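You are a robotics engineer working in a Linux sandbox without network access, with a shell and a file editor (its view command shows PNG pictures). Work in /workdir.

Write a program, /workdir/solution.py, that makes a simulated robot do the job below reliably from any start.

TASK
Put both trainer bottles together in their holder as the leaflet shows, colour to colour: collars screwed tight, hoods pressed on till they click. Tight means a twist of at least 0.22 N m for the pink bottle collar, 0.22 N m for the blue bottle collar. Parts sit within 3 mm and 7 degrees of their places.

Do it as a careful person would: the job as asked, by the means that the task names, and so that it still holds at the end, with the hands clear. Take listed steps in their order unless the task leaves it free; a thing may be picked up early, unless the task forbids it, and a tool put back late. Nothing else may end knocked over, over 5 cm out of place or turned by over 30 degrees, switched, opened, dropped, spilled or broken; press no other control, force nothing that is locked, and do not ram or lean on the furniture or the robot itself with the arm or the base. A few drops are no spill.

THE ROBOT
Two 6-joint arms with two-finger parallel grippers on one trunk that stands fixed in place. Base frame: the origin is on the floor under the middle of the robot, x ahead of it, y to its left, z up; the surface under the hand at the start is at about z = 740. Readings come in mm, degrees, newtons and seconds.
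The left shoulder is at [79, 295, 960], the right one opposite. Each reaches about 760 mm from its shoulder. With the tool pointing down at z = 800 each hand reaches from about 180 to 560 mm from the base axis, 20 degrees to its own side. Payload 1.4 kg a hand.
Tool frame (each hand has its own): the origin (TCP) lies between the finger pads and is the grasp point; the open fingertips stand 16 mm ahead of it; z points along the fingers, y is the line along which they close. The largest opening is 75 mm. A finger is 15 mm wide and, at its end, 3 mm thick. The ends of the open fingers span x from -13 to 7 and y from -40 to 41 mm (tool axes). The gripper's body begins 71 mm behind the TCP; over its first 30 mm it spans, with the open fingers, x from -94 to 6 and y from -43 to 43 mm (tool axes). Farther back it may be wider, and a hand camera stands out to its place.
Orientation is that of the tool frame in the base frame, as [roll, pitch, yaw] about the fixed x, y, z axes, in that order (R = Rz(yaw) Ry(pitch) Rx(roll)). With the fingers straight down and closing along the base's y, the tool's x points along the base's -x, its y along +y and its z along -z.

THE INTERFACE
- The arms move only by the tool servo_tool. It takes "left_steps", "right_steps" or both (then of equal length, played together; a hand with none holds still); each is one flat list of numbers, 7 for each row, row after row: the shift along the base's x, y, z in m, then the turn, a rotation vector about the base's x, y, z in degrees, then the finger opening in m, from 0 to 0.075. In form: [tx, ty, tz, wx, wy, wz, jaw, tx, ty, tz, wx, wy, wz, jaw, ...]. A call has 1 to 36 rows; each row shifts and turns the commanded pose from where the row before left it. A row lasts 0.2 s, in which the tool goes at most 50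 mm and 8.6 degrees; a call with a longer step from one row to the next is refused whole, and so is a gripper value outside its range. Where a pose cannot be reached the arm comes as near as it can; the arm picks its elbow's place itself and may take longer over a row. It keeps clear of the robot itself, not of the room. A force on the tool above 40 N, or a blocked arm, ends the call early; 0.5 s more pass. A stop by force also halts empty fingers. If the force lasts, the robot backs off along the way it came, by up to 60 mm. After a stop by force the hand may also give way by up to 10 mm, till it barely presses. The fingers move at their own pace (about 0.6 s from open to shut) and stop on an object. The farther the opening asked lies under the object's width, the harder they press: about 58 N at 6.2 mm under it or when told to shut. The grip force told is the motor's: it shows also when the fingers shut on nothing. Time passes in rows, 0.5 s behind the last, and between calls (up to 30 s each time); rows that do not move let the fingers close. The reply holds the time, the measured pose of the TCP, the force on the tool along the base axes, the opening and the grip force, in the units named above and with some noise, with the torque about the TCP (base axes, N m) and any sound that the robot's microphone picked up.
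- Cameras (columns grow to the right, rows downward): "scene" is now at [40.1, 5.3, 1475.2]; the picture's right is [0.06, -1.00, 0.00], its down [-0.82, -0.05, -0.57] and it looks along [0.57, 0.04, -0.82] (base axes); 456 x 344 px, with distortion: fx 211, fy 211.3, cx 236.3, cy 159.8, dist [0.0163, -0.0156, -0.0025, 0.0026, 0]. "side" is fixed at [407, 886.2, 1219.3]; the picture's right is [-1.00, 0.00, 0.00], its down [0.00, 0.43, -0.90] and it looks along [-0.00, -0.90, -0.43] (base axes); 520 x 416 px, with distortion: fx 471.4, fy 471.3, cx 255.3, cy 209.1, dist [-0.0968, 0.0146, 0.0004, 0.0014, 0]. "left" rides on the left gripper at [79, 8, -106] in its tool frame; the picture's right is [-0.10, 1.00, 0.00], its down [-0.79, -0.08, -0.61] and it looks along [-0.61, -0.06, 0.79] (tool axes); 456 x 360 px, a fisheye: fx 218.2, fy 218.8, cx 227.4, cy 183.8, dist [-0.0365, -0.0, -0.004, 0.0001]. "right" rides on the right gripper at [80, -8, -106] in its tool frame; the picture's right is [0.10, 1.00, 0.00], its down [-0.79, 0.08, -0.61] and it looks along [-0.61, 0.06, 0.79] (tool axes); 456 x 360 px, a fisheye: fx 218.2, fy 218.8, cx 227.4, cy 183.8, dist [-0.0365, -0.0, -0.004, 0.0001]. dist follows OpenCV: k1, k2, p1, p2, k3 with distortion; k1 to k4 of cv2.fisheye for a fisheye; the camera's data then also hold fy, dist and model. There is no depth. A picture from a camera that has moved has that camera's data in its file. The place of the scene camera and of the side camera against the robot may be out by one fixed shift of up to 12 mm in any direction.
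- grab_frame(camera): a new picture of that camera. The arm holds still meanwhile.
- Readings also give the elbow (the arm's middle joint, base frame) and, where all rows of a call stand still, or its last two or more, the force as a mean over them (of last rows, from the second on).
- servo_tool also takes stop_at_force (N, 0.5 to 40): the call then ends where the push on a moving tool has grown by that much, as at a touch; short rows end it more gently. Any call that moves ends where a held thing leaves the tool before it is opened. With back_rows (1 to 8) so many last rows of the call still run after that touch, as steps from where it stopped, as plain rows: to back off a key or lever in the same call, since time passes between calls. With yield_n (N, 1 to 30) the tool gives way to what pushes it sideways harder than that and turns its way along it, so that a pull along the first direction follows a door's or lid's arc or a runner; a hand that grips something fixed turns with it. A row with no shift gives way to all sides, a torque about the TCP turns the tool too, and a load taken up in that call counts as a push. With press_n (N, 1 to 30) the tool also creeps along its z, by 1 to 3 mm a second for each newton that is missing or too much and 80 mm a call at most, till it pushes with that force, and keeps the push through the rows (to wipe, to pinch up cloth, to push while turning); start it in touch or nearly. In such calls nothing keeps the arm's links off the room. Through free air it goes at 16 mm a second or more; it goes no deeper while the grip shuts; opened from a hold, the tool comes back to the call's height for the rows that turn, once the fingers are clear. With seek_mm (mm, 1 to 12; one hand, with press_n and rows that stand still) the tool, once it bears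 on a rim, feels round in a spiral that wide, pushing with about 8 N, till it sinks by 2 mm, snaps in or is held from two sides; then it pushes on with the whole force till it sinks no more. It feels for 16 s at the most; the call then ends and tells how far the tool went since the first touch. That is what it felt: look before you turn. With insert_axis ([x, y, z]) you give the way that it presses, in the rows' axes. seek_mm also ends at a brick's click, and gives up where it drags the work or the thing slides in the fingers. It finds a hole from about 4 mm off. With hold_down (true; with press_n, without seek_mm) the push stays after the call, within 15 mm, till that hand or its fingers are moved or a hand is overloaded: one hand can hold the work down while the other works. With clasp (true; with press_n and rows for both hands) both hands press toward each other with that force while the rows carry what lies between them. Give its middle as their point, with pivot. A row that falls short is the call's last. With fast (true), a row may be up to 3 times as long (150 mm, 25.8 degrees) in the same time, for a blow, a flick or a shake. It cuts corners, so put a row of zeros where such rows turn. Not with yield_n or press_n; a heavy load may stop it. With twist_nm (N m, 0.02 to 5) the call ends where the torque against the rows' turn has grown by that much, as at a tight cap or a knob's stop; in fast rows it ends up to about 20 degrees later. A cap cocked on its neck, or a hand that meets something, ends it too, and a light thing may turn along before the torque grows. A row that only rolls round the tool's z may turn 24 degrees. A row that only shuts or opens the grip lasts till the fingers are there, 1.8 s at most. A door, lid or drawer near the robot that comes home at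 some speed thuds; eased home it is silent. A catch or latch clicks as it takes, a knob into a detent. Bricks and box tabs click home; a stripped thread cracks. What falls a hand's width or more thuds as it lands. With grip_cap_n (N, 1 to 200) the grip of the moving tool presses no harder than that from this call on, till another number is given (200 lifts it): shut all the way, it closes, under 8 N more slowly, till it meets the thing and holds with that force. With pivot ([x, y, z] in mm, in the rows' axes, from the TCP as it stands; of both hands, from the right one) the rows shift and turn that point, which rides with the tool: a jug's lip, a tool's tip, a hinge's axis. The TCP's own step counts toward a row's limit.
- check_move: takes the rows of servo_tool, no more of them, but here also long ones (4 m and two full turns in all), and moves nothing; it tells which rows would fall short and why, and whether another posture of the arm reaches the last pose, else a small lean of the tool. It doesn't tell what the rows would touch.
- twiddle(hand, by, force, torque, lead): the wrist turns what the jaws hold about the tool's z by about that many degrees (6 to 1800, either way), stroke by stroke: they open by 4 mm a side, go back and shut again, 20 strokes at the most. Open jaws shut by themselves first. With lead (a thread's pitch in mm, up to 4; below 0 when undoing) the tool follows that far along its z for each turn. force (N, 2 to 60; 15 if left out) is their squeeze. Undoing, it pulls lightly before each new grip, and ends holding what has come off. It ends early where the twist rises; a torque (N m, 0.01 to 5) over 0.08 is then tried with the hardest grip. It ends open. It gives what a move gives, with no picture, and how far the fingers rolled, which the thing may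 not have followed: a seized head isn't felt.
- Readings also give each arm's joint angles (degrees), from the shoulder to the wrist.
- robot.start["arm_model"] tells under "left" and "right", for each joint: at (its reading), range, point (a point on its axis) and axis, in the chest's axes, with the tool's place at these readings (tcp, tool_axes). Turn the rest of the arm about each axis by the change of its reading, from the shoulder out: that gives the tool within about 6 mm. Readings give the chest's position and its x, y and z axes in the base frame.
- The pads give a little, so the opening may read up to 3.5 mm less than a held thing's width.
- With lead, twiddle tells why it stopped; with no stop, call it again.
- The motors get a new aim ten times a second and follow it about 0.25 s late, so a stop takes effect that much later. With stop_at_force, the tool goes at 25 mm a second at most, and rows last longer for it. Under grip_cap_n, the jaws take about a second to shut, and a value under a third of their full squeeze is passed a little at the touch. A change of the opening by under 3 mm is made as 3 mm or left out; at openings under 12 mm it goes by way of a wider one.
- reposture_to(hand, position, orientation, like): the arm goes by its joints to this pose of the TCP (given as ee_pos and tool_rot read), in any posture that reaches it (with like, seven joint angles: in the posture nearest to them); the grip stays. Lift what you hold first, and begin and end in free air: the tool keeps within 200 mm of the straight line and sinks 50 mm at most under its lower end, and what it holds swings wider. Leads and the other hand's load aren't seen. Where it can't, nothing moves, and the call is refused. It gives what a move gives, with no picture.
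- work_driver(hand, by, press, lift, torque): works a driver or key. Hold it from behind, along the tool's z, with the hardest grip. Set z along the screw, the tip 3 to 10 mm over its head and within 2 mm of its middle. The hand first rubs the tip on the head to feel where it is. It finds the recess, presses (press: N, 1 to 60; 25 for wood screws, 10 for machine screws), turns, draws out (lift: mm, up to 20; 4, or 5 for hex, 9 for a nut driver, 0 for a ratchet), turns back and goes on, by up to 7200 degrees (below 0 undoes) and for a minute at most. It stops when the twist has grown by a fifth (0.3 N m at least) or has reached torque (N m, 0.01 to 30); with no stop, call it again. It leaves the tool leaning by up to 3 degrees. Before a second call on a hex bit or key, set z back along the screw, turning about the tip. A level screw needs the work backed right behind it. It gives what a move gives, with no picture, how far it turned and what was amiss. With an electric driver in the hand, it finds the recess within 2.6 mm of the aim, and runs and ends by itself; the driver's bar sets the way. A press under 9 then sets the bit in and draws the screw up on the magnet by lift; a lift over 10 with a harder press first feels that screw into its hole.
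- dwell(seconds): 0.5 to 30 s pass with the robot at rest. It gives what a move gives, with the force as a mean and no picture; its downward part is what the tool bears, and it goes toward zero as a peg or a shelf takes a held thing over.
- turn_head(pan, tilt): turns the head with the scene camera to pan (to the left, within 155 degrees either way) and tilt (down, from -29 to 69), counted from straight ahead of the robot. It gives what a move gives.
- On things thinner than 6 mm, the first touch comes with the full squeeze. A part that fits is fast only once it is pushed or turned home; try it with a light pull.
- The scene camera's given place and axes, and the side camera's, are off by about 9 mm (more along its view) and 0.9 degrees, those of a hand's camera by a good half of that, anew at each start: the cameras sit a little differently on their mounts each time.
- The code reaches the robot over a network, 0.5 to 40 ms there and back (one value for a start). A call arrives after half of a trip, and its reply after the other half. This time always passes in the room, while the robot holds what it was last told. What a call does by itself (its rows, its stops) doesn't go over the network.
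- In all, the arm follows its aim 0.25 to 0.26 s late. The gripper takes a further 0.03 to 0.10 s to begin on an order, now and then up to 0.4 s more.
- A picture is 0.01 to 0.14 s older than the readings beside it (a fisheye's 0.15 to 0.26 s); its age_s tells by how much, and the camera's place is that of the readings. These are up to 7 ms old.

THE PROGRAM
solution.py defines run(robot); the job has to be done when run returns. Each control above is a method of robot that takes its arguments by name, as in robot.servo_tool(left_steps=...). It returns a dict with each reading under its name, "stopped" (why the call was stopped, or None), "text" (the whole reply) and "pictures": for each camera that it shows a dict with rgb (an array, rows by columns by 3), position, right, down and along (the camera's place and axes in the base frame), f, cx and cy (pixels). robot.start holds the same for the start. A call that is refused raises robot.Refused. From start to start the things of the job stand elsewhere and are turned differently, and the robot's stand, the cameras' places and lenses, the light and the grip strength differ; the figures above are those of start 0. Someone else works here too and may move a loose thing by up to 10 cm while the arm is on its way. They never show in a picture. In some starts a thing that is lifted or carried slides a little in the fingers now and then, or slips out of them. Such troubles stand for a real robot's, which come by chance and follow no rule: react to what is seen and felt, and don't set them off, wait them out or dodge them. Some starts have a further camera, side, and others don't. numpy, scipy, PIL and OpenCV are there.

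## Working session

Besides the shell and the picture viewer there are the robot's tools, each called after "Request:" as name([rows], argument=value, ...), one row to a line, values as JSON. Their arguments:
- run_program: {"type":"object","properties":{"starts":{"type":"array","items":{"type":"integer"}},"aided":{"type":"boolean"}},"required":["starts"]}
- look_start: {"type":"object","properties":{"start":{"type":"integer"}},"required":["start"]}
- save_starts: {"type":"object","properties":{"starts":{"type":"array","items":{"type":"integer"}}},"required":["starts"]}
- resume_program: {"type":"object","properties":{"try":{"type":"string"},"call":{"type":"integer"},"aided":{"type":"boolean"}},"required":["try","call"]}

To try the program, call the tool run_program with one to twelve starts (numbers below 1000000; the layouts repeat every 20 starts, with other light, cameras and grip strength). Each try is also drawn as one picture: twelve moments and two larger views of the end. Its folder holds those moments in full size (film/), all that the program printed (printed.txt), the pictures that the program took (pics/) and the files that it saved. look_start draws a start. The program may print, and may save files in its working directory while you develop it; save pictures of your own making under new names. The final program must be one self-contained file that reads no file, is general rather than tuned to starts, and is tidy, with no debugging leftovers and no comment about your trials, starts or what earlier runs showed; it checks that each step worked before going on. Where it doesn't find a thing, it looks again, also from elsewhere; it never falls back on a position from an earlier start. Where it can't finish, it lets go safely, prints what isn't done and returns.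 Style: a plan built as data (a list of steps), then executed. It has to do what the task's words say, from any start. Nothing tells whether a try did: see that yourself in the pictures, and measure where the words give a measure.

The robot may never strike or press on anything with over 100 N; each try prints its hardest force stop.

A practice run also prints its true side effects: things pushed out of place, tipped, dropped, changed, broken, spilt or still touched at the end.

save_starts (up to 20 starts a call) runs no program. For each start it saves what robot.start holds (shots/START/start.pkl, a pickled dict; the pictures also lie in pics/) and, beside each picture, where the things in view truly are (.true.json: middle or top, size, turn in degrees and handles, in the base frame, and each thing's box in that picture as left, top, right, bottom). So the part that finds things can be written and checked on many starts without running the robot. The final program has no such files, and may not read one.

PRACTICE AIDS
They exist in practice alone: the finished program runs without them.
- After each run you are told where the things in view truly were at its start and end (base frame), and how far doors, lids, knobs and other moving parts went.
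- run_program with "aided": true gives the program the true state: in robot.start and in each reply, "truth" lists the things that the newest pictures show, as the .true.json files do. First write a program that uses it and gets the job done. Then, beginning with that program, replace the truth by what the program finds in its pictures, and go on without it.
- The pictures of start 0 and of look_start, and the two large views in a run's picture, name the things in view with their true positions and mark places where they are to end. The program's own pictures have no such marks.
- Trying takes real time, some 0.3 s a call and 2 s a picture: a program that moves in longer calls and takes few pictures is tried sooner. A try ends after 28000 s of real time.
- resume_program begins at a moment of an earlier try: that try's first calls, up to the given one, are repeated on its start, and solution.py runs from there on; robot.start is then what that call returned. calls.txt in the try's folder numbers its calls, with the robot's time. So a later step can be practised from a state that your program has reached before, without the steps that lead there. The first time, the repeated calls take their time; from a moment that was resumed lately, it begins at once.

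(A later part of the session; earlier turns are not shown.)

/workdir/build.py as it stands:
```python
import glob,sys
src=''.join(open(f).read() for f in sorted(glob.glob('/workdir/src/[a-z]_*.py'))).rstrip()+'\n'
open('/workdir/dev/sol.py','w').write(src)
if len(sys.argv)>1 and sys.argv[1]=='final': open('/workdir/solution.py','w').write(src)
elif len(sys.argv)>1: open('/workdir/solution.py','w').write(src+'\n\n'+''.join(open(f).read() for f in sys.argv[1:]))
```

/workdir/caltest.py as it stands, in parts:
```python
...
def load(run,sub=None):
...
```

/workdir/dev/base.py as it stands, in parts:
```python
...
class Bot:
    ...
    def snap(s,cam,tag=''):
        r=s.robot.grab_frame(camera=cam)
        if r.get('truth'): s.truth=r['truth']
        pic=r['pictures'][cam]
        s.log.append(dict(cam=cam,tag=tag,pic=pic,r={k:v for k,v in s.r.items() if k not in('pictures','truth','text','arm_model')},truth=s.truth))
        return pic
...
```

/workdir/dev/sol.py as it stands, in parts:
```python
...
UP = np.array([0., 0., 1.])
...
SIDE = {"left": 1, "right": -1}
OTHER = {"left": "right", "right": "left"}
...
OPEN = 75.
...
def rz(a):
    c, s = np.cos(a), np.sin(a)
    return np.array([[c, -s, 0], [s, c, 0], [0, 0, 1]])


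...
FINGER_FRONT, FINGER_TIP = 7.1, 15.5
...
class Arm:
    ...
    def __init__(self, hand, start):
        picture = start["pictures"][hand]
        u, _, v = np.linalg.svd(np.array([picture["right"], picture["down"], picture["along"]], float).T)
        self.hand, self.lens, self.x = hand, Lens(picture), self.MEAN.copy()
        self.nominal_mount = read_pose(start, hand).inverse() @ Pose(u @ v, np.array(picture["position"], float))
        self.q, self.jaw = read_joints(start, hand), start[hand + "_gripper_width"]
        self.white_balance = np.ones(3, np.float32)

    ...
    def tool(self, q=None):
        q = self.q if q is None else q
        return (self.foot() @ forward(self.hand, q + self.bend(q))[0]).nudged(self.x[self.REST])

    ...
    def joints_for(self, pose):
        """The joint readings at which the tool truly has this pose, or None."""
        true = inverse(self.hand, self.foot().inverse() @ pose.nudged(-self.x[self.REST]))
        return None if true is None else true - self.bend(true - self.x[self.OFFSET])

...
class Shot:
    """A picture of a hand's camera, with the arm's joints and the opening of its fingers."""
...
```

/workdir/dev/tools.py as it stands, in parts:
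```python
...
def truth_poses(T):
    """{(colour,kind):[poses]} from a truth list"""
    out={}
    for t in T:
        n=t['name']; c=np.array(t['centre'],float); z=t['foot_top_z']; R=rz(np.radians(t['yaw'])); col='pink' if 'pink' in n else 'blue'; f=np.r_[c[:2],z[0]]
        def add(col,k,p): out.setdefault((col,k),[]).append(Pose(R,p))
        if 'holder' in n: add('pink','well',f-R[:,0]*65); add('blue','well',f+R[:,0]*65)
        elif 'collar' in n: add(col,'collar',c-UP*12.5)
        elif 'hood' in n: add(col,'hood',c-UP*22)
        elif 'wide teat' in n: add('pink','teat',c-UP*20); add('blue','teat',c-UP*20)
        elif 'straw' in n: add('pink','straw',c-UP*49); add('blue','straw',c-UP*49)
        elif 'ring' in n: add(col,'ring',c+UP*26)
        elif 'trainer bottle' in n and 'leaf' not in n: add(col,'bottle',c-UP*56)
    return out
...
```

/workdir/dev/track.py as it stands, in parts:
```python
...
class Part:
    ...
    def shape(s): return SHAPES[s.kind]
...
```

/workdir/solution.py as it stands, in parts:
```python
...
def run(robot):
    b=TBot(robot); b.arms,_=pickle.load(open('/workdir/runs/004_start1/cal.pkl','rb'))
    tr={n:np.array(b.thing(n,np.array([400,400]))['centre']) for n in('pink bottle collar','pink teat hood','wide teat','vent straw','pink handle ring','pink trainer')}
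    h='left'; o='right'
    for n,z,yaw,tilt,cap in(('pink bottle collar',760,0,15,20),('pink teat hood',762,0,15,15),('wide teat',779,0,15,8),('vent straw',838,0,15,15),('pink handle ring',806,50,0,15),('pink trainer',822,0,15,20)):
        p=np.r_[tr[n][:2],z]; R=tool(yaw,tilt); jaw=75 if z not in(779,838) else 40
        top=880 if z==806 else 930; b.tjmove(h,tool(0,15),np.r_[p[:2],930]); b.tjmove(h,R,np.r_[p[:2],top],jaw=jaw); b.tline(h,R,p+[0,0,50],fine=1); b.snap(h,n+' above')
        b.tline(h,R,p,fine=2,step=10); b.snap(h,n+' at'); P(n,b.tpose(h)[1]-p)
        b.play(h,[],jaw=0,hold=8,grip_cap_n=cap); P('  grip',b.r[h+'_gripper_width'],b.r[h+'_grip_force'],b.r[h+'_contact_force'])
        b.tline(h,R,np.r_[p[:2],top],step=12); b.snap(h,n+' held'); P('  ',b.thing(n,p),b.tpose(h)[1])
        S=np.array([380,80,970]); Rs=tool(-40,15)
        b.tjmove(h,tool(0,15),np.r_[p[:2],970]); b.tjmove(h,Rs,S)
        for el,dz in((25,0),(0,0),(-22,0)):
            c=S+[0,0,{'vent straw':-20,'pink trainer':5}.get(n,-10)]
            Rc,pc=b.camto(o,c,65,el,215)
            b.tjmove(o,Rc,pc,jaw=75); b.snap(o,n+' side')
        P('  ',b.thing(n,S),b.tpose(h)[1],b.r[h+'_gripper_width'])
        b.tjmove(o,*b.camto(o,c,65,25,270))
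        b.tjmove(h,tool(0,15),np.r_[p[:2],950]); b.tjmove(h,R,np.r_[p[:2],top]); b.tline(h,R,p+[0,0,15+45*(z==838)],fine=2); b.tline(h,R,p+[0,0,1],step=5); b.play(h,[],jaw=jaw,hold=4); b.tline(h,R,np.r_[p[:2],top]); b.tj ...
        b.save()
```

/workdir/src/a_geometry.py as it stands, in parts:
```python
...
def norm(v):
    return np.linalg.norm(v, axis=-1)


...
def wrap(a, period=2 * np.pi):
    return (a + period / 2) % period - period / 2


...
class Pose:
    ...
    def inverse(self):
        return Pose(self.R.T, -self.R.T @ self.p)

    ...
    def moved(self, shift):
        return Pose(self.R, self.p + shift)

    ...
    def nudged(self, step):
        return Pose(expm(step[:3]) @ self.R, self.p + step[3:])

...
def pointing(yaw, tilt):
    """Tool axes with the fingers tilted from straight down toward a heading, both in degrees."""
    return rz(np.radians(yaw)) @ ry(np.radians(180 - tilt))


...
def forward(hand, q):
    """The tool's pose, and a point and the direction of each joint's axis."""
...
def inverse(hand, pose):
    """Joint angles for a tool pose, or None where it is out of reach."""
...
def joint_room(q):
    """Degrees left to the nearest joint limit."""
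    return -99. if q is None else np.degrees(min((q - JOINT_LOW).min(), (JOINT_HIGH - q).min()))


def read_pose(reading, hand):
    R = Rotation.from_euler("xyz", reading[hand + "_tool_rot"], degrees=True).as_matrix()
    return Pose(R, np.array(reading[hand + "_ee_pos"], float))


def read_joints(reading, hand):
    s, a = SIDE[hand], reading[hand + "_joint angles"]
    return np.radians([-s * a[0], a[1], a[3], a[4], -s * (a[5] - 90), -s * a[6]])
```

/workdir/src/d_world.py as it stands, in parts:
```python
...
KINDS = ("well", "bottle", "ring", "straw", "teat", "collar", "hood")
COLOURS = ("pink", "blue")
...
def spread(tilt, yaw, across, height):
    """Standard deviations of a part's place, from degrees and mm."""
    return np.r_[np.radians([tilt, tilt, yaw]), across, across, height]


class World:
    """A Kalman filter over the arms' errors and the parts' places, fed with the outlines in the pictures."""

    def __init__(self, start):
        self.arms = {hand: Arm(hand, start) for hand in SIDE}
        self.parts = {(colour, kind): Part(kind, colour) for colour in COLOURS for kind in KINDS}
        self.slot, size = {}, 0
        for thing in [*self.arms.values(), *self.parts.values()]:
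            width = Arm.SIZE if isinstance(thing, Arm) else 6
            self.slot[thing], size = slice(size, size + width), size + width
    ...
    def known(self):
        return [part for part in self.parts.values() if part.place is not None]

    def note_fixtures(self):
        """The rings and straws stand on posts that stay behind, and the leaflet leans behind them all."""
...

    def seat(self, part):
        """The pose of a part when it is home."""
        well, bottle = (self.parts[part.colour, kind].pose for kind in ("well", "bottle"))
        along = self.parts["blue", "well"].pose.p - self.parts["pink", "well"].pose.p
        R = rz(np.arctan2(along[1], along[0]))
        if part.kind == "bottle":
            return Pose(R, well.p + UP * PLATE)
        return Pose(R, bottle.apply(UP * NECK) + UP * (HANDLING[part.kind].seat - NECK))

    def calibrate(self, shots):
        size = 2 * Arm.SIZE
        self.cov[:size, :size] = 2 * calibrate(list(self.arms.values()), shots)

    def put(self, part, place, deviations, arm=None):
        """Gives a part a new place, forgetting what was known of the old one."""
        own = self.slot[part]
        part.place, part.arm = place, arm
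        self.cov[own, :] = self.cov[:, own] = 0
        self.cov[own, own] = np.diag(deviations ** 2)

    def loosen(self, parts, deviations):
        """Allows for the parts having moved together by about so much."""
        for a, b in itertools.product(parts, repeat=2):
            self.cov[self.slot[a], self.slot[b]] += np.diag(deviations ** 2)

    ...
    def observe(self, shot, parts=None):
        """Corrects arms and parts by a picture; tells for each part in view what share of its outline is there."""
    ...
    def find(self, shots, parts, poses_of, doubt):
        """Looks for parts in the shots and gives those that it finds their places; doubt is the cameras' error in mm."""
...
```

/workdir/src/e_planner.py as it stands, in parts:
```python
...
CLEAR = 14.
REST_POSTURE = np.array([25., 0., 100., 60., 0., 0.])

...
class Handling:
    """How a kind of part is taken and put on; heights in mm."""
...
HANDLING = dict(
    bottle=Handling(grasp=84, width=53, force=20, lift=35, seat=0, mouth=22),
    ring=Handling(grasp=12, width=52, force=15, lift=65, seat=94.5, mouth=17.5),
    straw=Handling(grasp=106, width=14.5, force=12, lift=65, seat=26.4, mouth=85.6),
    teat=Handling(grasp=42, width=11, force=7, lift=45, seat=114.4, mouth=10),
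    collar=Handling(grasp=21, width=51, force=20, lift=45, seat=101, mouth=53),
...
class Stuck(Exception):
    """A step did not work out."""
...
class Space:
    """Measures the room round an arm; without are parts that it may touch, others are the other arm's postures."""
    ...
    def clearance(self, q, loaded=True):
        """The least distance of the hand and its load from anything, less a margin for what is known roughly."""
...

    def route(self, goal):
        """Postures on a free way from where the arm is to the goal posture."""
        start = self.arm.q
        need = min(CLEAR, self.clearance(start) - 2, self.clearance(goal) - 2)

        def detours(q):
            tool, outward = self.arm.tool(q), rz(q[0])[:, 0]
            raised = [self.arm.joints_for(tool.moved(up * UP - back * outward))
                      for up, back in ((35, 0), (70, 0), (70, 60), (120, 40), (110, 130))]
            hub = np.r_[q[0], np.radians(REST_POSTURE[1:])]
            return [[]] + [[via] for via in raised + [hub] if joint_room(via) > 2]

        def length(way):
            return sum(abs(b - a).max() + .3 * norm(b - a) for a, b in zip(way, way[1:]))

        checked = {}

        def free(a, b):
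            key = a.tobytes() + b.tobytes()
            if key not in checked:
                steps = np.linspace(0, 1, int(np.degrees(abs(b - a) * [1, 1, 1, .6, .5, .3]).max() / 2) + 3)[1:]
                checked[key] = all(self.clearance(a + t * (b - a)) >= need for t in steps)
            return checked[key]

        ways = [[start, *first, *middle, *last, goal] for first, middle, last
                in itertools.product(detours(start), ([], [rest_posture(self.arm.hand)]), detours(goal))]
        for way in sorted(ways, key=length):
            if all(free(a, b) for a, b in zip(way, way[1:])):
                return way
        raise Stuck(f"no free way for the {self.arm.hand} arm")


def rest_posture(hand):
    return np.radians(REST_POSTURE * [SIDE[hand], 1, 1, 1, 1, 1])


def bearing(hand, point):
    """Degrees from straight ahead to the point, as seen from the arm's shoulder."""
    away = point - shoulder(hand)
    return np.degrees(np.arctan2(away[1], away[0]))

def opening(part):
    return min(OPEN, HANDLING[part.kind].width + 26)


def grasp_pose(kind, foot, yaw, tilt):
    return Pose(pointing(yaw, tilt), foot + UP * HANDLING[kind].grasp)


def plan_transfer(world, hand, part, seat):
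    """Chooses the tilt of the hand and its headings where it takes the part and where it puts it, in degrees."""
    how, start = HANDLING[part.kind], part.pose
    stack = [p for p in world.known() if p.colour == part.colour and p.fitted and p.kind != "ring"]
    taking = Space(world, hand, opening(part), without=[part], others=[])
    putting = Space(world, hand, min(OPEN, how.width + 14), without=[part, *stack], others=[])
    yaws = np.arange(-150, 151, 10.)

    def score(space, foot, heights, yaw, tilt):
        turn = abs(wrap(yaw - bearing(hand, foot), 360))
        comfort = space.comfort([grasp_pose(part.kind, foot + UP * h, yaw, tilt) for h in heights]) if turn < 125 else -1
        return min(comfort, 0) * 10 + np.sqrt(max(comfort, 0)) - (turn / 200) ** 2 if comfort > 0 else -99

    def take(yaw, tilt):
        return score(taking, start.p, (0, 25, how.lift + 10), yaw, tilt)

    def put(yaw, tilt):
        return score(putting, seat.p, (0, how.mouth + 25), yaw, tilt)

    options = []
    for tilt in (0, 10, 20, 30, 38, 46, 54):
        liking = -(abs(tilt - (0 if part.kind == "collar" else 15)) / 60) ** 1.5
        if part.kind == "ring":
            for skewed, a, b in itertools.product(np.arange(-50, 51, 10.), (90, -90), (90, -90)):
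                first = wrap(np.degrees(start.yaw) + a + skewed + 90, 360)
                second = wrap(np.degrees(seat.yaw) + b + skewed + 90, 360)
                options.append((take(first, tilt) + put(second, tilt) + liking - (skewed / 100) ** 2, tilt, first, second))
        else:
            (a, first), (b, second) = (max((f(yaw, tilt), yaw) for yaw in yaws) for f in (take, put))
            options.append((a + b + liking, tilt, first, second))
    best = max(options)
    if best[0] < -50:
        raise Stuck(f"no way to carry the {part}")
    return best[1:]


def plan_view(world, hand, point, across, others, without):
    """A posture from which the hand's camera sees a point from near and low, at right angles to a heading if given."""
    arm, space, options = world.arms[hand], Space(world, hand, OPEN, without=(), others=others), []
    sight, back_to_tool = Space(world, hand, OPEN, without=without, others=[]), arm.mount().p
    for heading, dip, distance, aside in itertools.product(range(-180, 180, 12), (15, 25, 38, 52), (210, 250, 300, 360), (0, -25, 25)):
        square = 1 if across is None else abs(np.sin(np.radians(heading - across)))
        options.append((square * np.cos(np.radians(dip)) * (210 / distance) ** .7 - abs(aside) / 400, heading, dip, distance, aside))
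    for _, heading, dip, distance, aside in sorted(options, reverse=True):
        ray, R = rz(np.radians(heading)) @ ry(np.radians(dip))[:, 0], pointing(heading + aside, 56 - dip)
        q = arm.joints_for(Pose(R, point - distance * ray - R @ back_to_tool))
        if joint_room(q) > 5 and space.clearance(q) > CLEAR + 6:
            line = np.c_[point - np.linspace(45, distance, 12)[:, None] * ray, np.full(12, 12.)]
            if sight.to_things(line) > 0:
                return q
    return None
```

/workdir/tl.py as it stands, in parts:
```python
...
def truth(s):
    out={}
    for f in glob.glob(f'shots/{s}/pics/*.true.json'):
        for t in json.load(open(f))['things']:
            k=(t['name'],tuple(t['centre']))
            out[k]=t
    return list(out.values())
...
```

```bash
cd /workdir/src
python3 - <<'E'
s=open('e_planner.py').read()
s=s.replace("bottle=Handling(grasp=84, width=53, force=20, lift=35,","bottle=Handling(grasp=84, width=53, force=20, lift=55,")
s=s.replace('''    """Chooses the tilt of the hand and its headings where it takes the part and where it puts it, in degrees."""''','''    """The merit of the best way for a hand to carry a part: its tilt, and its headings at both ends, in degrees."""''')
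s=s.replace("for tilt in (0, 10, 20, 30, 38, 46, 54):","for tilt in (0, 10, 20, 30, 38, 46, 54, 62, 70):")
s=s.replace('''    best = max(options)
    if best[0] < -50:
        raise Stuck(f"no way to carry the {part}")
    return best[1:]
''','''    return max(options)
''')
s=s.replace("return min(comfort, 0) * 10 + np.sqrt(max(comfort, 0)) - (turn / 200) ** 2 if comfort > 0 else -99","return np.sqrt(comfort) - (turn / 200) ** 2 if comfort > 0 else -np.inf")
s=s.replace("(15, 25, 38, 52), (210, 250, 300, 360)","(20, 30, 42, 55), (220, 250, 280, 320, 370)")
s=s.replace("space.clearance(q) > CLEAR + 6","space.clearance(q) > CLEAR")
s=s.replace('''def plan_view(''','''def choose_transfer(world, part):
    """The hand for a part, with its tilt and headings."""
    near = "left" if part.pose.p[1] > 0 else "right"
    plans = [(plan_transfer(world, near, part, world.seat(part)), near)]
    if plans[0][0][0] < 1.2:
        plans.append((plan_transfer(world, OTHER[near], part, world.seat(part)), OTHER[near]))
    (merit, *angles), hand = max(plans)
    if merit == -np.inf:
        raise Stuck(f"no way to carry the {part}")
    return hand, *angles


def plan_view(''')
open('e_planner.py','w').write(s)
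E
cat > f_rig.py <<'E'
# ---------------------------------------------------------------- moving and looking

SURVEY = [(330, 330, 960, 0, 5), (300, 430, 955, -35, 25), (440, 400, 950, -75, 5),
          (420, 230, 955, -45, 35), (400, 135, 950, -10, 15), (330, 190, 960, 45, 20)]
ROW_SHIFT, ROW_TURN, CALL_ROWS = 45., np.radians(8.), 36
SEEN = .5


def between(a, b, count):
    """So many poses in even steps from a to b, without a."""
    gap = a.gap(b)
    return [a.nudged(gap * (k + 1) / count) for k in range(count)]


class Rig:
    """The robot with what it knows: sends rows to the arms and feeds their pictures to the world."""

    def __init__(self, robot):
        self.robot, self.world = robot, World(robot.start)
        self.arms = self.world.arms
        self.aim = {hand: read_pose(robot.start, hand) for hand in SIDE}
        self.jaw = dict.fromkeys(SIDE, OPEN)
        self.reading = {}
        self.note(robot.start)

    def note(self, reply):
        self.reading = {**self.reading, **reply}
        for hand, arm in self.arms.items():
            arm.q, arm.jaw = read_joints(self.reading, hand), self.reading[hand + "_gripper_width"]
            exact = inverse(hand, read_pose(self.reading, hand))
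            if exact is not None and abs(exact - arm.q).max() < .003:
                arm.q = exact

    def send(self, paths, rest=1, **options):
        """Plays each hand's poses (as the motors read them), then rests some rows; tells why it stopped, if it did."""
        rows = {}
        for hand, path in paths.items():
            poses = [self.aim[hand]]
            for pose in path:
                gap = poses[-1].gap(pose)
                poses += between(poses[-1], pose, int(max(norm(gap[3:]) / ROW_SHIFT, norm(gap[:3]) / ROW_TURN)) + 1)
            rows[hand], self.aim[hand] = [a.gap(b) for a, b in zip(poses, poses[1:])], poses[-1]
        count = max(len(steps) for steps in rows.values()) + rest
        for first in range(0, count, CALL_ROWS):
            call = {}
            for hand, steps in rows.items():
                padded = (steps + [np.zeros(6)] * count)[first:min(count, first + CALL_ROWS)]
                call[hand + "_steps"] = [float(v) for step in padded
                                         for v in (*step[3:] / 1000, *np.degrees(step[:3]), self.jaw[hand] / 1000)]
            reply = self.robot.servo_tool(**call, **options)
            self.note(reply)
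            if reply["stopped"]:
                self.aim.update({hand: read_pose(reply, hand) for hand in paths})
                return reply["stopped"]
        return None

    def sweep(self, hand, way):
        """Poses for the rows along a way of postures, gentle at both ends."""
        fine = np.concatenate([np.linspace(a, b, 16, endpoint=False) for a, b in zip(way, way[1:])] + [way[-1:]])
        poses = [forward(hand, q)[0] for q in fine]
        gaps = np.array([a.gap(b) for a, b in zip(poses, poses[1:])])
        effort = np.max([norm(gaps[:, 3:]) / 40, norm(gaps[:, :3]) / np.radians(7.3),
                         abs(np.diff(fine, axis=0)).max(1) / np.radians(7)], 0)
        along = np.r_[0, np.cumsum(effort + 1e-9)]
        shares = np.r_[.45, np.ones(int(along[-1])), .6, .25].cumsum()
        marks = shares / shares[-1] * along[-1]
        return [forward(hand, np.array([np.interp(m, along, joint) for joint in fine.T]))[0] for m in marks]

    def postures(self, hand, pose):
        q = self.arms[hand].joints_for(pose)
        if joint_room(q) < -4:
            raise Stuck(f"out of the {hand} arm's reach")
        return q

    def travel(self, hand, goal):
        """Takes the arm to a posture by a free way, if need be after clearing the other arm away."""
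        arm, other = self.arms[hand], OTHER[hand]
        jaw = max(arm.jaw, self.jaw[hand])
        try:
            if Space(self.world, hand, jaw).clearance(goal) < Space(self.world, hand, jaw, others=[]).clearance(goal) < CLEAR:
                raise Stuck("the other arm is in the way")
            way = Space(self.world, hand, jaw).route(goal)
        except Stuck:
            self.follow(other, Space(self.world, other, self.jaw[other]).route(rest_posture(other)))
            way = Space(self.world, hand, jaw).route(goal)
        self.follow(hand, way)

    def follow(self, hand, way):
        stopped = self.send({hand: self.sweep(hand, way)})
        if stopped or norm(read_pose(self.reading, hand).p - forward(hand, way[-1])[0].p) > 20:
            raise Stuck(f"the {hand} arm did not get through: {stopped}")

    def glide(self, hand, goal, pace=20., trim=True, **options):
        """Moves the tool straight to a true pose, pace mm a row; trim makes up for the arm's present lag."""
        target = forward(hand, self.postures(hand, goal))[0]
        if trim:
            target = target.nudged(read_pose(self.reading, hand).gap(self.aim[hand]))
        count = int(norm(target.p - self.aim[hand].p) / pace) + 1
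        return self.send({hand: between(self.aim[hand], target, count)}, **options)

    def fingers(self, hand, jaw, force=None):
        self.jaw[hand] = jaw
        self.send({hand: []}, rest=3, **({"grip_cap_n": force} if force else {}))

    def shoot(self, hand):
        arm = self.arms[hand]
        return Shot(arm, self.robot.grab_frame(camera=hand)["pictures"][hand]["rgb"], arm.q, arm.jaw)

    def look(self, hand):
        return self.world.observe(self.shoot(hand))

    def survey(self):
        """Looks the table over from several sides, calibrates the arms and finds the parts."""
        world, shots = self.world, []
        for x, y, z, yaw, tilt in SURVEY:
            goals = {hand: inverse(hand, Pose(pointing(s * yaw, tilt), np.array([x, s * y, z]))) for hand, s in SIDE.items()}
            self.send({hand: self.sweep(hand, [self.arms[hand].q, goal]) for hand, goal in goals.items()})
            shots += [self.shoot(hand) for hand in SIDE]
        world.calibrate(shots)
        world.find(shots, list(world.parts.values()), standing, 8)
        for shot in shots:
            world.observe(shot)
        for kind in ("straw", "teat"):
            world.sort_by_colour(kind)
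        world.note_fixtures()


E
cat > g_skills.py <<'E'
# ---------------------------------------------------------------- the job


class Worker(Rig):
    def confirm(self, hand, part):
        if self.look(hand).get(part, 1) < SEEN:
            raise Stuck(f"the {part} is not where it was")

    def take(self, hand, part, yaw, tilt):
        how, world, arm = HANDLING[part.kind], self.world, self.arms[hand]

        def grasp(height):
            return grasp_pose(part.kind, part.pose.p + UP * height, yaw, tilt)

        world.loosen([part], spread(0, 2, 2, 0))
        self.confirm(hand, part)
        self.glide(hand, grasp(min(how.lift - 15, part.shape.top - how.grasp + FINGER_TIP + 8)))
        self.confirm(hand, part)
        self.glide(hand, grasp(0), pace=10)
        self.confirm(hand, part)
        for _ in range(2):
            if norm(arm.tool().p - grasp(0).p) > 1:
                self.glide(hand, grasp(0))
        self.fingers(hand, 0, how.force)
        place = arm.tool().inverse() @ part.pose
        place.p[1] = 0
        world.put(part, place, np.r_[np.radians([1, 1.5, 1.5]), 1.2, .7, 1.2], arm)
        self.glide(hand, arm.tool().moved(UP * (how.lift + 10)), pace=12, trim=False)
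        self.confirm(hand, part)

    def hand_pose(self, part, height):
        """The tool pose that holds the part upright at a height over its seat."""
        seat, pose = self.world.seat(part), part.pose
        yaw = pose.yaw + (wrap(seat.yaw - pose.yaw, np.pi) if part.kind == "ring" else 0)
        return Pose(rz(yaw), seat.p + UP * height) @ part.place.inverse()

    def put_on(self, hand, part, watched):
        how, world = HANDLING[part.kind], self.world
        world.loosen([part], spread(1, 1, .7, .7))
        for height in (how.mouth + 12, how.mouth + 5):
            self.look(hand)
            if watched:
                self.look(OTHER[hand])
            self.glide(hand, self.hand_pose(part, height), pace=8)
        for _ in range(4):
            self.look(hand)
            if watched:
                self.look(OTHER[hand])
            if norm((part.pose.p - world.seat(part).p)[:2]) < .5:
                break
            self.glide(hand, self.hand_pose(part, how.mouth + 4))
        self.lower(hand, part, watched)

    def let_go(self, hand, part):
        arm, how = self.arms[hand], HANDLING[part.kind]
        pose = part.pose
        self.fingers(hand, min(OPEN, how.width + 14))
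        self.world.put(part, pose, spread(2, 3, 1.5, 4))
        part.fitted = True
        self.glide(hand, arm.tool().moved(UP * (part.shape.top - how.grasp + FINGER_TIP + 22)), trim=False, pace=15)

    def fit(self, part):
        world, how = self.world, HANDLING[part.kind]
        hand, tilt, take_yaw, put_yaw = choose_transfer(world, part)
        self.jaw[hand] = opening(part)
        self.travel(hand, self.postures(hand, grasp_pose(part.kind, part.pose.p + UP * (how.lift + 10), take_yaw, tilt)))
        seat = world.seat(part)
        visits = [self.postures(hand, grasp_pose(part.kind, seat.p + UP * h, put_yaw, tilt)) for h in (0, how.mouth + 25)]
        stack = [p for p in world.known() if p.colour == part.colour and (p.fitted or p.kind == "well")]
        mouth = seat.p + UP * (how.mouth if part.kind in ("bottle", "ring", "straw") else 10)
        post = plan_view(world, OTHER[hand], mouth, put_yaw, visits + [self.arms[hand].q], stack)
        self.jaw[OTHER[hand]] = OPEN
        self.travel(OTHER[hand], rest_posture(OTHER[hand]) if post is None else post)
        self.look(OTHER[hand])
        self.take(hand, part, take_yaw, tilt)
        self.travel(hand, visits[1])
        self.put_on(hand, part, post is not None)
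        self.finish(hand, part)


E
python3 - <<'E'
s=open('d_world.py').read()
s=s.replace('''    def seat(self, part):''','''    def sort_by_colour(self, kind):
        """Of two parts that look alike, each goes with the bottle whose other parts are nearer."""
        pair = [self.parts[colour, kind] for colour in COLOURS]
        others = [[p.pose.p for p in self.known() if p.paint == colour and p.kind != "well"] for colour in COLOURS]
        if all(part.place is not None for part in pair) and all(others):
            if (pair[0].pose.p - pair[1].pose.p) @ (np.mean(others[0], 0) - np.mean(others[1], 0)) < 0:
                for colour, part in zip(COLOURS, pair[::-1]):
                    part.colour, self.parts[colour, kind] = colour, part

    def seat(self, part):''')
open('d_world.py','w').write(s)
E
cat > ../dev/hooks.py <<'E'
# ---- development harness
import pickle, os, time, sys, traceback
np.set_printoptions(precision=1, suppress=True, linewidth=200)
def P(*a):
    with open('out.txt','a') as f: print(*a,file=f)
class Proxy:
    """Counts the calls and logs them."""
    def __init__(s,robot,n=0): s.r=robot; s.start=robot.start; s.Refused=robot.Refused; s.n=n; s.truth=None; s.t=0
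    def __getattr__(s,name):
        def call(**kw):
            r=getattr(s.r,name)(**kw); s.n+=1
            if r.get('truth'): s.truth=r['truth']
            s.t=r.get('time_s',s.t)
            e={k:v for k,v in r.items() if k not in('pictures','text','arm_model')}
            if name=='grab_frame': e['png']=cv2.imencode('.jpg',r['pictures'][kw['camera']]['rgb'],[1,97,cv2.IMWRITE_JPEG_SAMPLING_FACTOR,cv2.IMWRITE_JPEG_SAMPLING_FACTOR_444])[1]
            else: e['text']=r.get('text')
            with open('calls.pkl','ab') as f: pickle.dump((s.n,name,kw,e),f)
            if r.get('stopped'): P('   STOP',s.n,r['stopped'])
            if name!='grab_frame' and 'ound' in (r.get('text') or ''): P('   TEXT',s.n,[l for l in r['text'].split('\n') if 'ound' in l])
            return r
        return call
def freeze(w):
    return dict(x={h:a.x.copy() for h,a in w.arms.items()},q={h:(a.q.copy(),a.jaw) for h,a in w.arms.items()},cov=w.cov.astype(np.float64),last={a.hand:q for a,q in w.last_seen.items()},
        parts={k:(None if p.place is None else (p.place.R.copy(),p.place.p.copy()),p.arm.hand if p.arm else None,p.fitted,w.slot[p].start) for k,p in w.parts.items()},
        stands={(p.colour,p.kind):s for p,s in w.stands.items()},back=w.back,wb={h:a.white_balance for h,a in w.arms.items()},mount={h:(a.nominal_mount.R,a.nominal_mount.p) for h,a in w.arms.items()})
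def thaw(w,d):
    for h,a in w.arms.items():
        a.x=d['x'][h].copy(); a.q,a.jaw=d['q'][h]; a.white_balance=d['wb'][h]; a.nominal_mount=Pose(*d['mount'][h]); w.last_seen[a]=d['last'][h]
    for k,p in w.parts.items():
        pl,h,p.fitted,st=d['parts'][k]; p.place=None if pl is None else Pose(pl[0].copy(),pl[1].copy()); p.arm=w.arms[h] if h else None; w.slot[p]=slice(st,st+6)
    if d['cov'] is not None: w.cov=d['cov'].copy()
    w.stands={w.parts[k]:s for k,s in d['stands'].items()}; w.back=d['back']
def truth_of(T,part):
    key={'well':'holder','teat':'wide teat','straw':'straw','bottle':part.colour+' trainer','ring':part.colour+' handle','collar':part.colour+' bottle collar','hood':part.colour+' teat hood'}[part.kind]
    T=[t for t in T or [] if key in t['name']]
    if not T: return None
    t=min(T,key=lambda t:norm(np.array(t['centre'])-part.pose.p)); c=np.array(t['centre'],float)
    if part.kind=='well': c=c+rz(np.radians(t['yaw']))[:,0]*(-65 if part.colour=='pink' else 65)
    return c,t
class Dev:
    def save_state(s,tag):
        pickle.dump(dict(n=s.robot.n,world=freeze(s.world),aim={h:(a.R,a.p) for h,a in s.aim.items()},jaw=dict(s.jaw),extra=getattr(s,'extra',None)),open(f'state_{tag}.pkl','wb')); P(f'#### state {tag} call {s.robot.n} t={s.robot.t}')
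    def load_state(s,path):
        d=pickle.load(open(path,'rb')); thaw(s.world,d['world']); s.aim={h:Pose(*a) for h,a in d['aim'].items()}; s.jaw=d['jaw']; s.robot.n=d['n']; s.extra=d['extra']; s.note(s.robot.start)
    def look(s,hand):
        shot=s.shoot(hand); before=freeze(s.world); before['cov']=before['cov'].astype(np.float32); sup=s.world.observe(shot); after=freeze(s.world); after['cov']=None
        with open('looks.pkl','ab') as f: pickle.dump((s.robot.n,hand,before,after,{(p.colour,p.kind):v for p,v in sup.items()}),f)
        txt=''
        for p in s.world.known():
            if p.arm:
                seat=s.world.seat(p); txt+=f' | held {p.kind} {sup.get(p,-1):.2f} in {p.place.p} lean {p.pose.lean:.1f} off {p.pose.p-seat.p}'
                a,b=truth_of(s.robot.truth,p),truth_of(s.robot.truth,s.world.parts[p.colour,'well' if p.kind=='bottle' else 'bottle'])
                if a and b: txt+=f" true {(a[0]-b[0])[:2]} z{a[1]['foot_top_z']} t{a[1]['tilt']}"
        P(f'  look {s.robot.n} {hand[0]}',' '.join(f'{p.colour[0]}{p.kind[:2]}{v*10:.0f}' for p,v in sup.items()),txt)
        return sup
    def report(s,colour=None):
        for p in s.world.known():
            a=truth_of(s.robot.truth,p)
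            if colour is None or p.colour==colour and (p.fitted or p.kind=='well'):
                P('     ',p,p.pose.p,f'lean {p.pose.lean:.1f} yaw {np.degrees(p.pose.yaw):.0f}',*(() if a is None else ('true',a[0],a[1]['foot_top_z'],a[1]['yaw'],a[1]['tilt'])))
    def status(s,hand,tag=''):
        m=read_pose(s.reading,hand); g=m.gap(s.aim[hand]); r=s.reading
        P(f'   {tag} n{s.robot.n} z {s.arms[hand].tool().p[2]:.1f} lag {g[3:]} {np.degrees(g[:3])} F {r[hand+"_contact_force"]} T {r[hand+"_wrist_torque"]} w {r[hand+"_gripper_width"]} g {r[hand+"_grip_force"]}')
E
cat > ../dev/x1.py <<'E'
class X(Dev,Worker):
    def fingers(s,hand,jaw,force=None):
        Worker.fingers(s,hand,jaw,force); s.status(hand,'fingers')
    def lower(s,hand,part,watched):
        how=HANDLING[part.kind]; s.save_state(f'hover_{part.colour}_{part.kind}'); s.status(hand,'hover')
        hs={'bottle':[21,17,8,3,0,-3,-6],'ring':[17,13,9,4,0,-3,-6,-9],'straw':[40,8,3,0,-3,-6],'teat':[6,3,0,-3,-6],'collar':[35,24,20,17,14,11,8,5,2,-1,-4,-7],'hood':[20,12,9,6,3,0,-3,-6]}[part.kind]
        for h in hs:
            if (part.kind,h) in(('straw',3),('collar',20),('collar',17),('hood',9),('teat',0)):
                s.look(hand); s.look(OTHER[hand])
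            free=h>how.mouth or (part.kind,h) in(('straw',40),('straw',8),('straw',3),('collar',35),('collar',24),('collar',20),('collar',17),('hood',20),('hood',12),('teat',6),('teat',3))
            if free: s.glide(hand,s.hand_pose(part,h),pace=10); last=h
            else:
                now=(part.pose.p-s.world.seat(part).p)[2]; last=locals().get('last',now)
                s.send({hand:between(s.aim[hand],s.aim[hand].moved(UP*(h-last)),int(abs(h-last)/4)+1)},rest=2); last=h
            now=(part.pose.p-s.world.seat(part).p); s.status(hand,f'h {h} at {now}')
            if now[2]-h>3.5: break
        s.look(hand); s.look(OTHER[hand])
    def finish(s,hand,part):
        s.extra=hand; s.save_state(f'down_{part.colour}_{part.kind}')
        s.let_go(hand,part); s.look(hand); s.look(OTHER[hand]); s.report(part.colour)
def run(robot):
    s=X(Proxy(robot))
    try:
        s.survey(); s.report(); s.save_state('survey')
        for kind in KINDS[1:6]:
            for c in COLOURS:
                P('=====',c,kind,choose_transfer(s.world,s.world.parts[c,kind])); s.fit(s.world.parts[c,kind]); s.save_state(f'done_{c}_{kind}')
    except Exception: P(traceback.format_exc())
E
cd ..; python3 build.py dev/hooks.py dev/x1.py; python3 -c "import solution"
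```

```text
(no output)
```

```bash
cd /workdir; cat > t_mock.py <<'E'
import sys,os,pickle,importlib; sys.path.insert(0,'/workdir'); sys.path.insert(0,'/workdir/dev')
import numpy as np, solution as S, tl
from tools import truth_poses
from scipy.spatial.transform import Rotation
class Mock:
    class Refused(Exception): pass
    def __init__(s,n):
        s.start=pickle.load(open(f'/workdir/shots/{n}/start.pkl','rb')); s.pose={h:S.read_pose(s.start,h) for h in S.SIDE}; s.jaw={h:75 for h in S.SIDE}; s.t=0; s.rows=0
    def reply(s):
        r=dict(stopped=None,time_s=s.t,text='')
        for h,p in s.pose.items():
            q=S.inverse(h,p); assert q is not None,('unreachable',h,p.p); q=np.degrees(q); g=S.SIDE[h]
            r.update({h+'_ee_pos':list(p.p),h+'_tool_rot':list(Rotation.from_matrix(p.R).as_euler('xyz',degrees=True)),h+'_joint angles':[-g*q[0],q[1],0,q[2],q[3],90-g*q[4],-g*q[5]],h+'_gripper_width':s.jaw[h] if s.jaw[h]>1 else s.width,h+'_grip_force':0,h+'_contact_force':[0,0,0],h+'_wrist_torque':[0,0,0]})
        return r
    width=50
    def servo_tool(s,**kw):
        for h in S.SIDE:
            if h+'_steps' in kw:
                rows=np.reshape(kw[h+'_steps'],(-1,7)); assert 0<len(rows)<=36
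                for r in rows:
                    assert np.linalg.norm(r[:3])<=.05 and np.linalg.norm(r[3:6])<=8.6,r
                    s.pose[h]=s.pose[h].nudged(np.r_[np.radians(r[3:6]),r[:3]*1000]); s.jaw[h]=r[6]*1000
                    assert S.inverse(h,s.pose[h]) is not None,('unreachable row',h)
        s.t+=len(rows)*.2+.5
        return s.reply()
    def grab_frame(s,camera): return dict(pictures={camera:s.start['pictures'][camera]})
def main(n):
    os.chdir('/workdir'); T=tl.truth(n); os.makedirs('/tmp/mock',exist_ok=True); os.chdir('/tmp/mock'); os.system('rm -f *')
    def survey(s):
        tp=truth_poses(T)
        for k,p in s.world.parts.items():
            P=sorted(tp[k],key=lambda t:-t.p[1]*(1 if k[0]=='pink' else -1))[0]; s.world.put(p,S.Pose(P.R,P.p),S.spread(1,1,1,1))
        s.world.note_fixtures()
        for x,y,z,yaw,tilt in S.SURVEY:
            goals={h:S.inverse(h,S.Pose(S.pointing(g*yaw,tilt),np.array([x,g*y,z]))) for h,g in S.SIDE.items()}
            s.send({h:s.sweep(h,[s.arms[h].q,goal]) for h,goal in goals.items()})
    S.Rig.survey=survey; S.World.observe=lambda s,shot,parts=None:{}
    f=S.Rig.fingers
    m=Mock(n); S.run(m); o=open('out.txt').read(); print(n,'t',round(m.t),o.count('done_'),o[-600:] if 'Traceback' in o else '')
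main(int(sys.argv[1]))
E
export OMP_NUM_THREADS=1; seq 0 19 | xargs -P2 -n1 python3 t_mock.py
```

```text
0 t 116 8 ====',c,kind,choose_transfer(s.world,s.world.parts[c,kind])); s.fit(s.world.parts[c,kind]); s.save_state(f'done_{c}_{kind}')
                                                                      ~~~~~^^^^^^^^^^^^^^^^^^^^^^^
  File "/workdir/solution.py", line 1344, in fit
    self.travel(hand, visits[1])
    ~~~~~~~~~~~^^^^^^^^^^^^^^^^^
  File "/workdir/solution.py", line 1226, in travel
    way = Space(self.world, hand, jaw).route(goal)
  File "/workdir/solution.py", line 1059, in route
    raise Stuck(f"no free way for the {self.arm.hand} arm")
solution.Stuck: no free way for the right arm


2 t 91 7 =====',c,kind,choose_transfer(s.world,s.world.parts[c,kind])); s.fit(s.world.parts[c,kind]); s.save_state(f'done_{c}_{kind}')
                                                                      ~~~~~^^^^^^^^^^^^^^^^^^^^^^^
  File "/workdir/solution.py", line 1344, in fit
    self.travel(hand, visits[1])
    ~~~~~~~~~~~^^^^^^^^^^^^^^^^^
  File "/workdir/solution.py", line 1226, in travel
    way = Space(self.world, hand, jaw).route(goal)
  File "/workdir/solution.py", line 1059, in route
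    raise Stuck(f"no free way for the {self.arm.hand} arm")
solution.Stuck: no free way for the left arm


1 t 297 3 
3 t 122 5 ====',c,kind,choose_transfer(s.world,s.world.parts[c,kind])); s.fit(s.world.parts[c,kind]); s.save_state(f'done_{c}_{kind}')
                                                                      ~~~~~^^^^^^^^^^^^^^^^^^^^^^^
  File "/workdir/solution.py", line 1344, in fit
    self.travel(hand, visits[1])
    ~~~~~~~~~~~^^^^^^^^^^^^^^^^^
  File "/workdir/solution.py", line 1226, in travel
    way = Space(self.world, hand, jaw).route(goal)
  File "/workdir/solution.py", line 1059, in route
    raise Stuck(f"no free way for the {self.arm.hand} arm")
solution.Stuck: no free way for the right arm


4 t 310 14 
5 t 291 5 
6 t 301 14 
7 t 316 7 
8 t 264 11                                                               ~~~~~^^^^^^^^^^^^^^^^^^^^^^^
  File "/workdir/solution.py", line 1344, in fit
    self.travel(hand, visits[1])
    ~~~~~~~~~~~^^^^^^^^^^^^^^^^^
  File "/workdir/solution.py", line 1225, in travel
    self.follow(other, Space(self.world, other, self.jaw[other]).route(rest_posture(other)))
                       ~~~~~~~~~~~~~~~~~~~~~~~~~~~~~~~~~~~~~~~~~~~~~~~^^^^^^^^^^^^^^^^^^^^^
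  File "/workdir/solution.py", line 1059, in route
    raise Stuck(f"no free way for the {self.arm.hand} arm")
solution.Stuck: no free way for the left arm


9 t 320 9 
10 t 295 10 
11 t 313 8 
12 t 122 1 ====',c,kind,choose_transfer(s.world,s.world.parts[c,kind])); s.fit(s.world.parts[c,kind]); s.save_state(f'done_{c}_{kind}')
                                                                      ~~~~~^^^^^^^^^^^^^^^^^^^^^^^
  File "/workdir/solution.py", line 1344, in fit
    self.travel(hand, visits[1])
    ~~~~~~~~~~~^^^^^^^^^^^^^^^^^
  File "/workdir/solution.py", line 1226, in travel
    way = Space(self.world, hand, jaw).route(goal)
  File "/workdir/solution.py", line 1059, in route
    raise Stuck(f"no free way for the {self.arm.hand} arm")
solution.Stuck: no free way for the right arm


13 t 315 19 
14 t 301 20 
16 t 307 19 
15 t 299 1 
18 t 89 6 =====',c,kind,choose_transfer(s.world,s.world.parts[c,kind])); s.fit(s.world.parts[c,kind]); s.save_state(f'done_{c}_{kind}')
                                                                      ~~~~~^^^^^^^^^^^^^^^^^^^^^^^
  File "/workdir/solution.py", line 1344, in fit
    self.travel(hand, visits[1])
    ~~~~~~~~~~~^^^^^^^^^^^^^^^^^
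  File "/workdir/solution.py", line 1226, in travel
    way = Space(self.world, hand, jaw).route(goal)
  File "/workdir/solution.py", line 1059, in route
    raise Stuck(f"no free way for the {self.arm.hand} arm")
solution.Stuck: no free way for the left arm


17 t 300 12 
19 t 298 17 
```

```bash
cd /workdir/src; python3 - <<'E'
s=open('e_planner.py').read()
a=s.index("    def route(self, goal):"); b=s.index("def rest_posture")
s=s[:a]+'''    def route(self, goal):
        """Postures on a free way to the goal: grows a tree of free stretches from each end till the two meet."""
        start, rng = self.arm.q, np.random.default_rng(0)
        need = min(CLEAR, self.clearance(start) - 2, self.clearance(goal) - 2)

        def length(way):
            return sum(np.degrees(norm((b - a) * JOINT_SWEEP)) for a, b in zip(way, way[1:]))

        def free(a, b):
            steps = np.linspace(0, 1, int(length([a, b]) / 2) + 3)[1:-1]
            return all(self.clearance(a + t * (b - a)) >= need for t in rng.permutation(steps))

        def detours(q):
            tool, outward = self.arm.tool(q), rz(q[0])[:, 0]
            for up, back in ((35, 0), (70, 0), (70, 60), (120, 40)):
                yield self.arm.joints_for(tool.moved(up * UP - back * outward))
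            yield np.r_[q[0], rest_posture(self.arm.hand)[1:]]
            while True:
                yield q + np.radians(rng.normal([0, -8, 0, -5, 0, 0], [14, 14, 18, 20, 18, 25]) * rng.uniform(.3, 1.6))

        def tidy(way):
            for i, j in itertools.combinations(range(len(way)), 2):
                if j > i + 1 and free(way[i], way[j]):
                    return tidy(way[:i + 1] + way[j:])
            return way

        if free(start, goal):
            return [start, goal]
        trees = [[start]], [[goal]]
        for vias in itertools.islice(zip(detours(start), detours(goal)), 250):
            for via, own, opposite in zip(vias, trees, trees[::-1]):
                if joint_room(via) > 2 and self.clearance(via) >= need:
                    joined = [next((branch for branch in sorted(tree, key=lambda b: length(b + [via]))[:4]
                                    if free(branch[-1], via)), None) for tree in trees]
                    if None not in joined:
                        return tidy(joined[0] + [via] + joined[1][::-1])
                    for tree, branch in zip(trees, joined):
                        tree += [branch + [via]] if branch else []
        raise Stuck(f"no free way for the {self.arm.hand} arm")


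'''+s[b:]
s=s.replace("for via, own, opposite in zip(vias, trees, trees[::-1]):","for via in vias:")
s=s.replace("if None not in joined:","if all(joined):")
s=s.replace("REST_POSTURE = ","JOINT_SWEEP = np.array([1, 1, 1, .6, .5, .3])\nREST_POSTURE = ")
open('e_planner.py','w').write(s)
E
cd ..; python3 build.py dev/hooks.py dev/x1.py; sed -i "s#/tmp/mock'#/tmp/mock%d'%n#g; s/^    m=Mock(n); S.run(m)/    import time; t0=time.time(); m=Mock(n); S.run(m)/; s/round(m.t),/round(m.t),'cpu',round(time.time()-t0),/" t_mock.py; export OMP_NUM_THREADS=1; seq 0 19 | xargs -P2 -n1 python3 t_mock.py
```

```text
0 t 291 cpu 14 10 
1 t 296 cpu 16 10 
3 t 301 cpu 14 10 
2 t 306 cpu 16 10 
5 t 292 cpu 12 10 
4 t 308 cpu 14 10 
6 t 301 cpu 13 10 
7 t 316 cpu 19 10 
8 t 308 cpu 17 10 
9 t 316 cpu 14 10 
10 t 297 cpu 13 10 
11 t 315 cpu 15 10 
12 t 304 cpu 12 10 
13 t 319 cpu 17 10 
14 t 303 cpu 13 10 
16 t 299 cpu 12 10 
15 t 299 cpu 13 10 
17 t 306 cpu 13 10 
18 t 312 cpu 15 10 
19 t 299 cpu 13 10 
```

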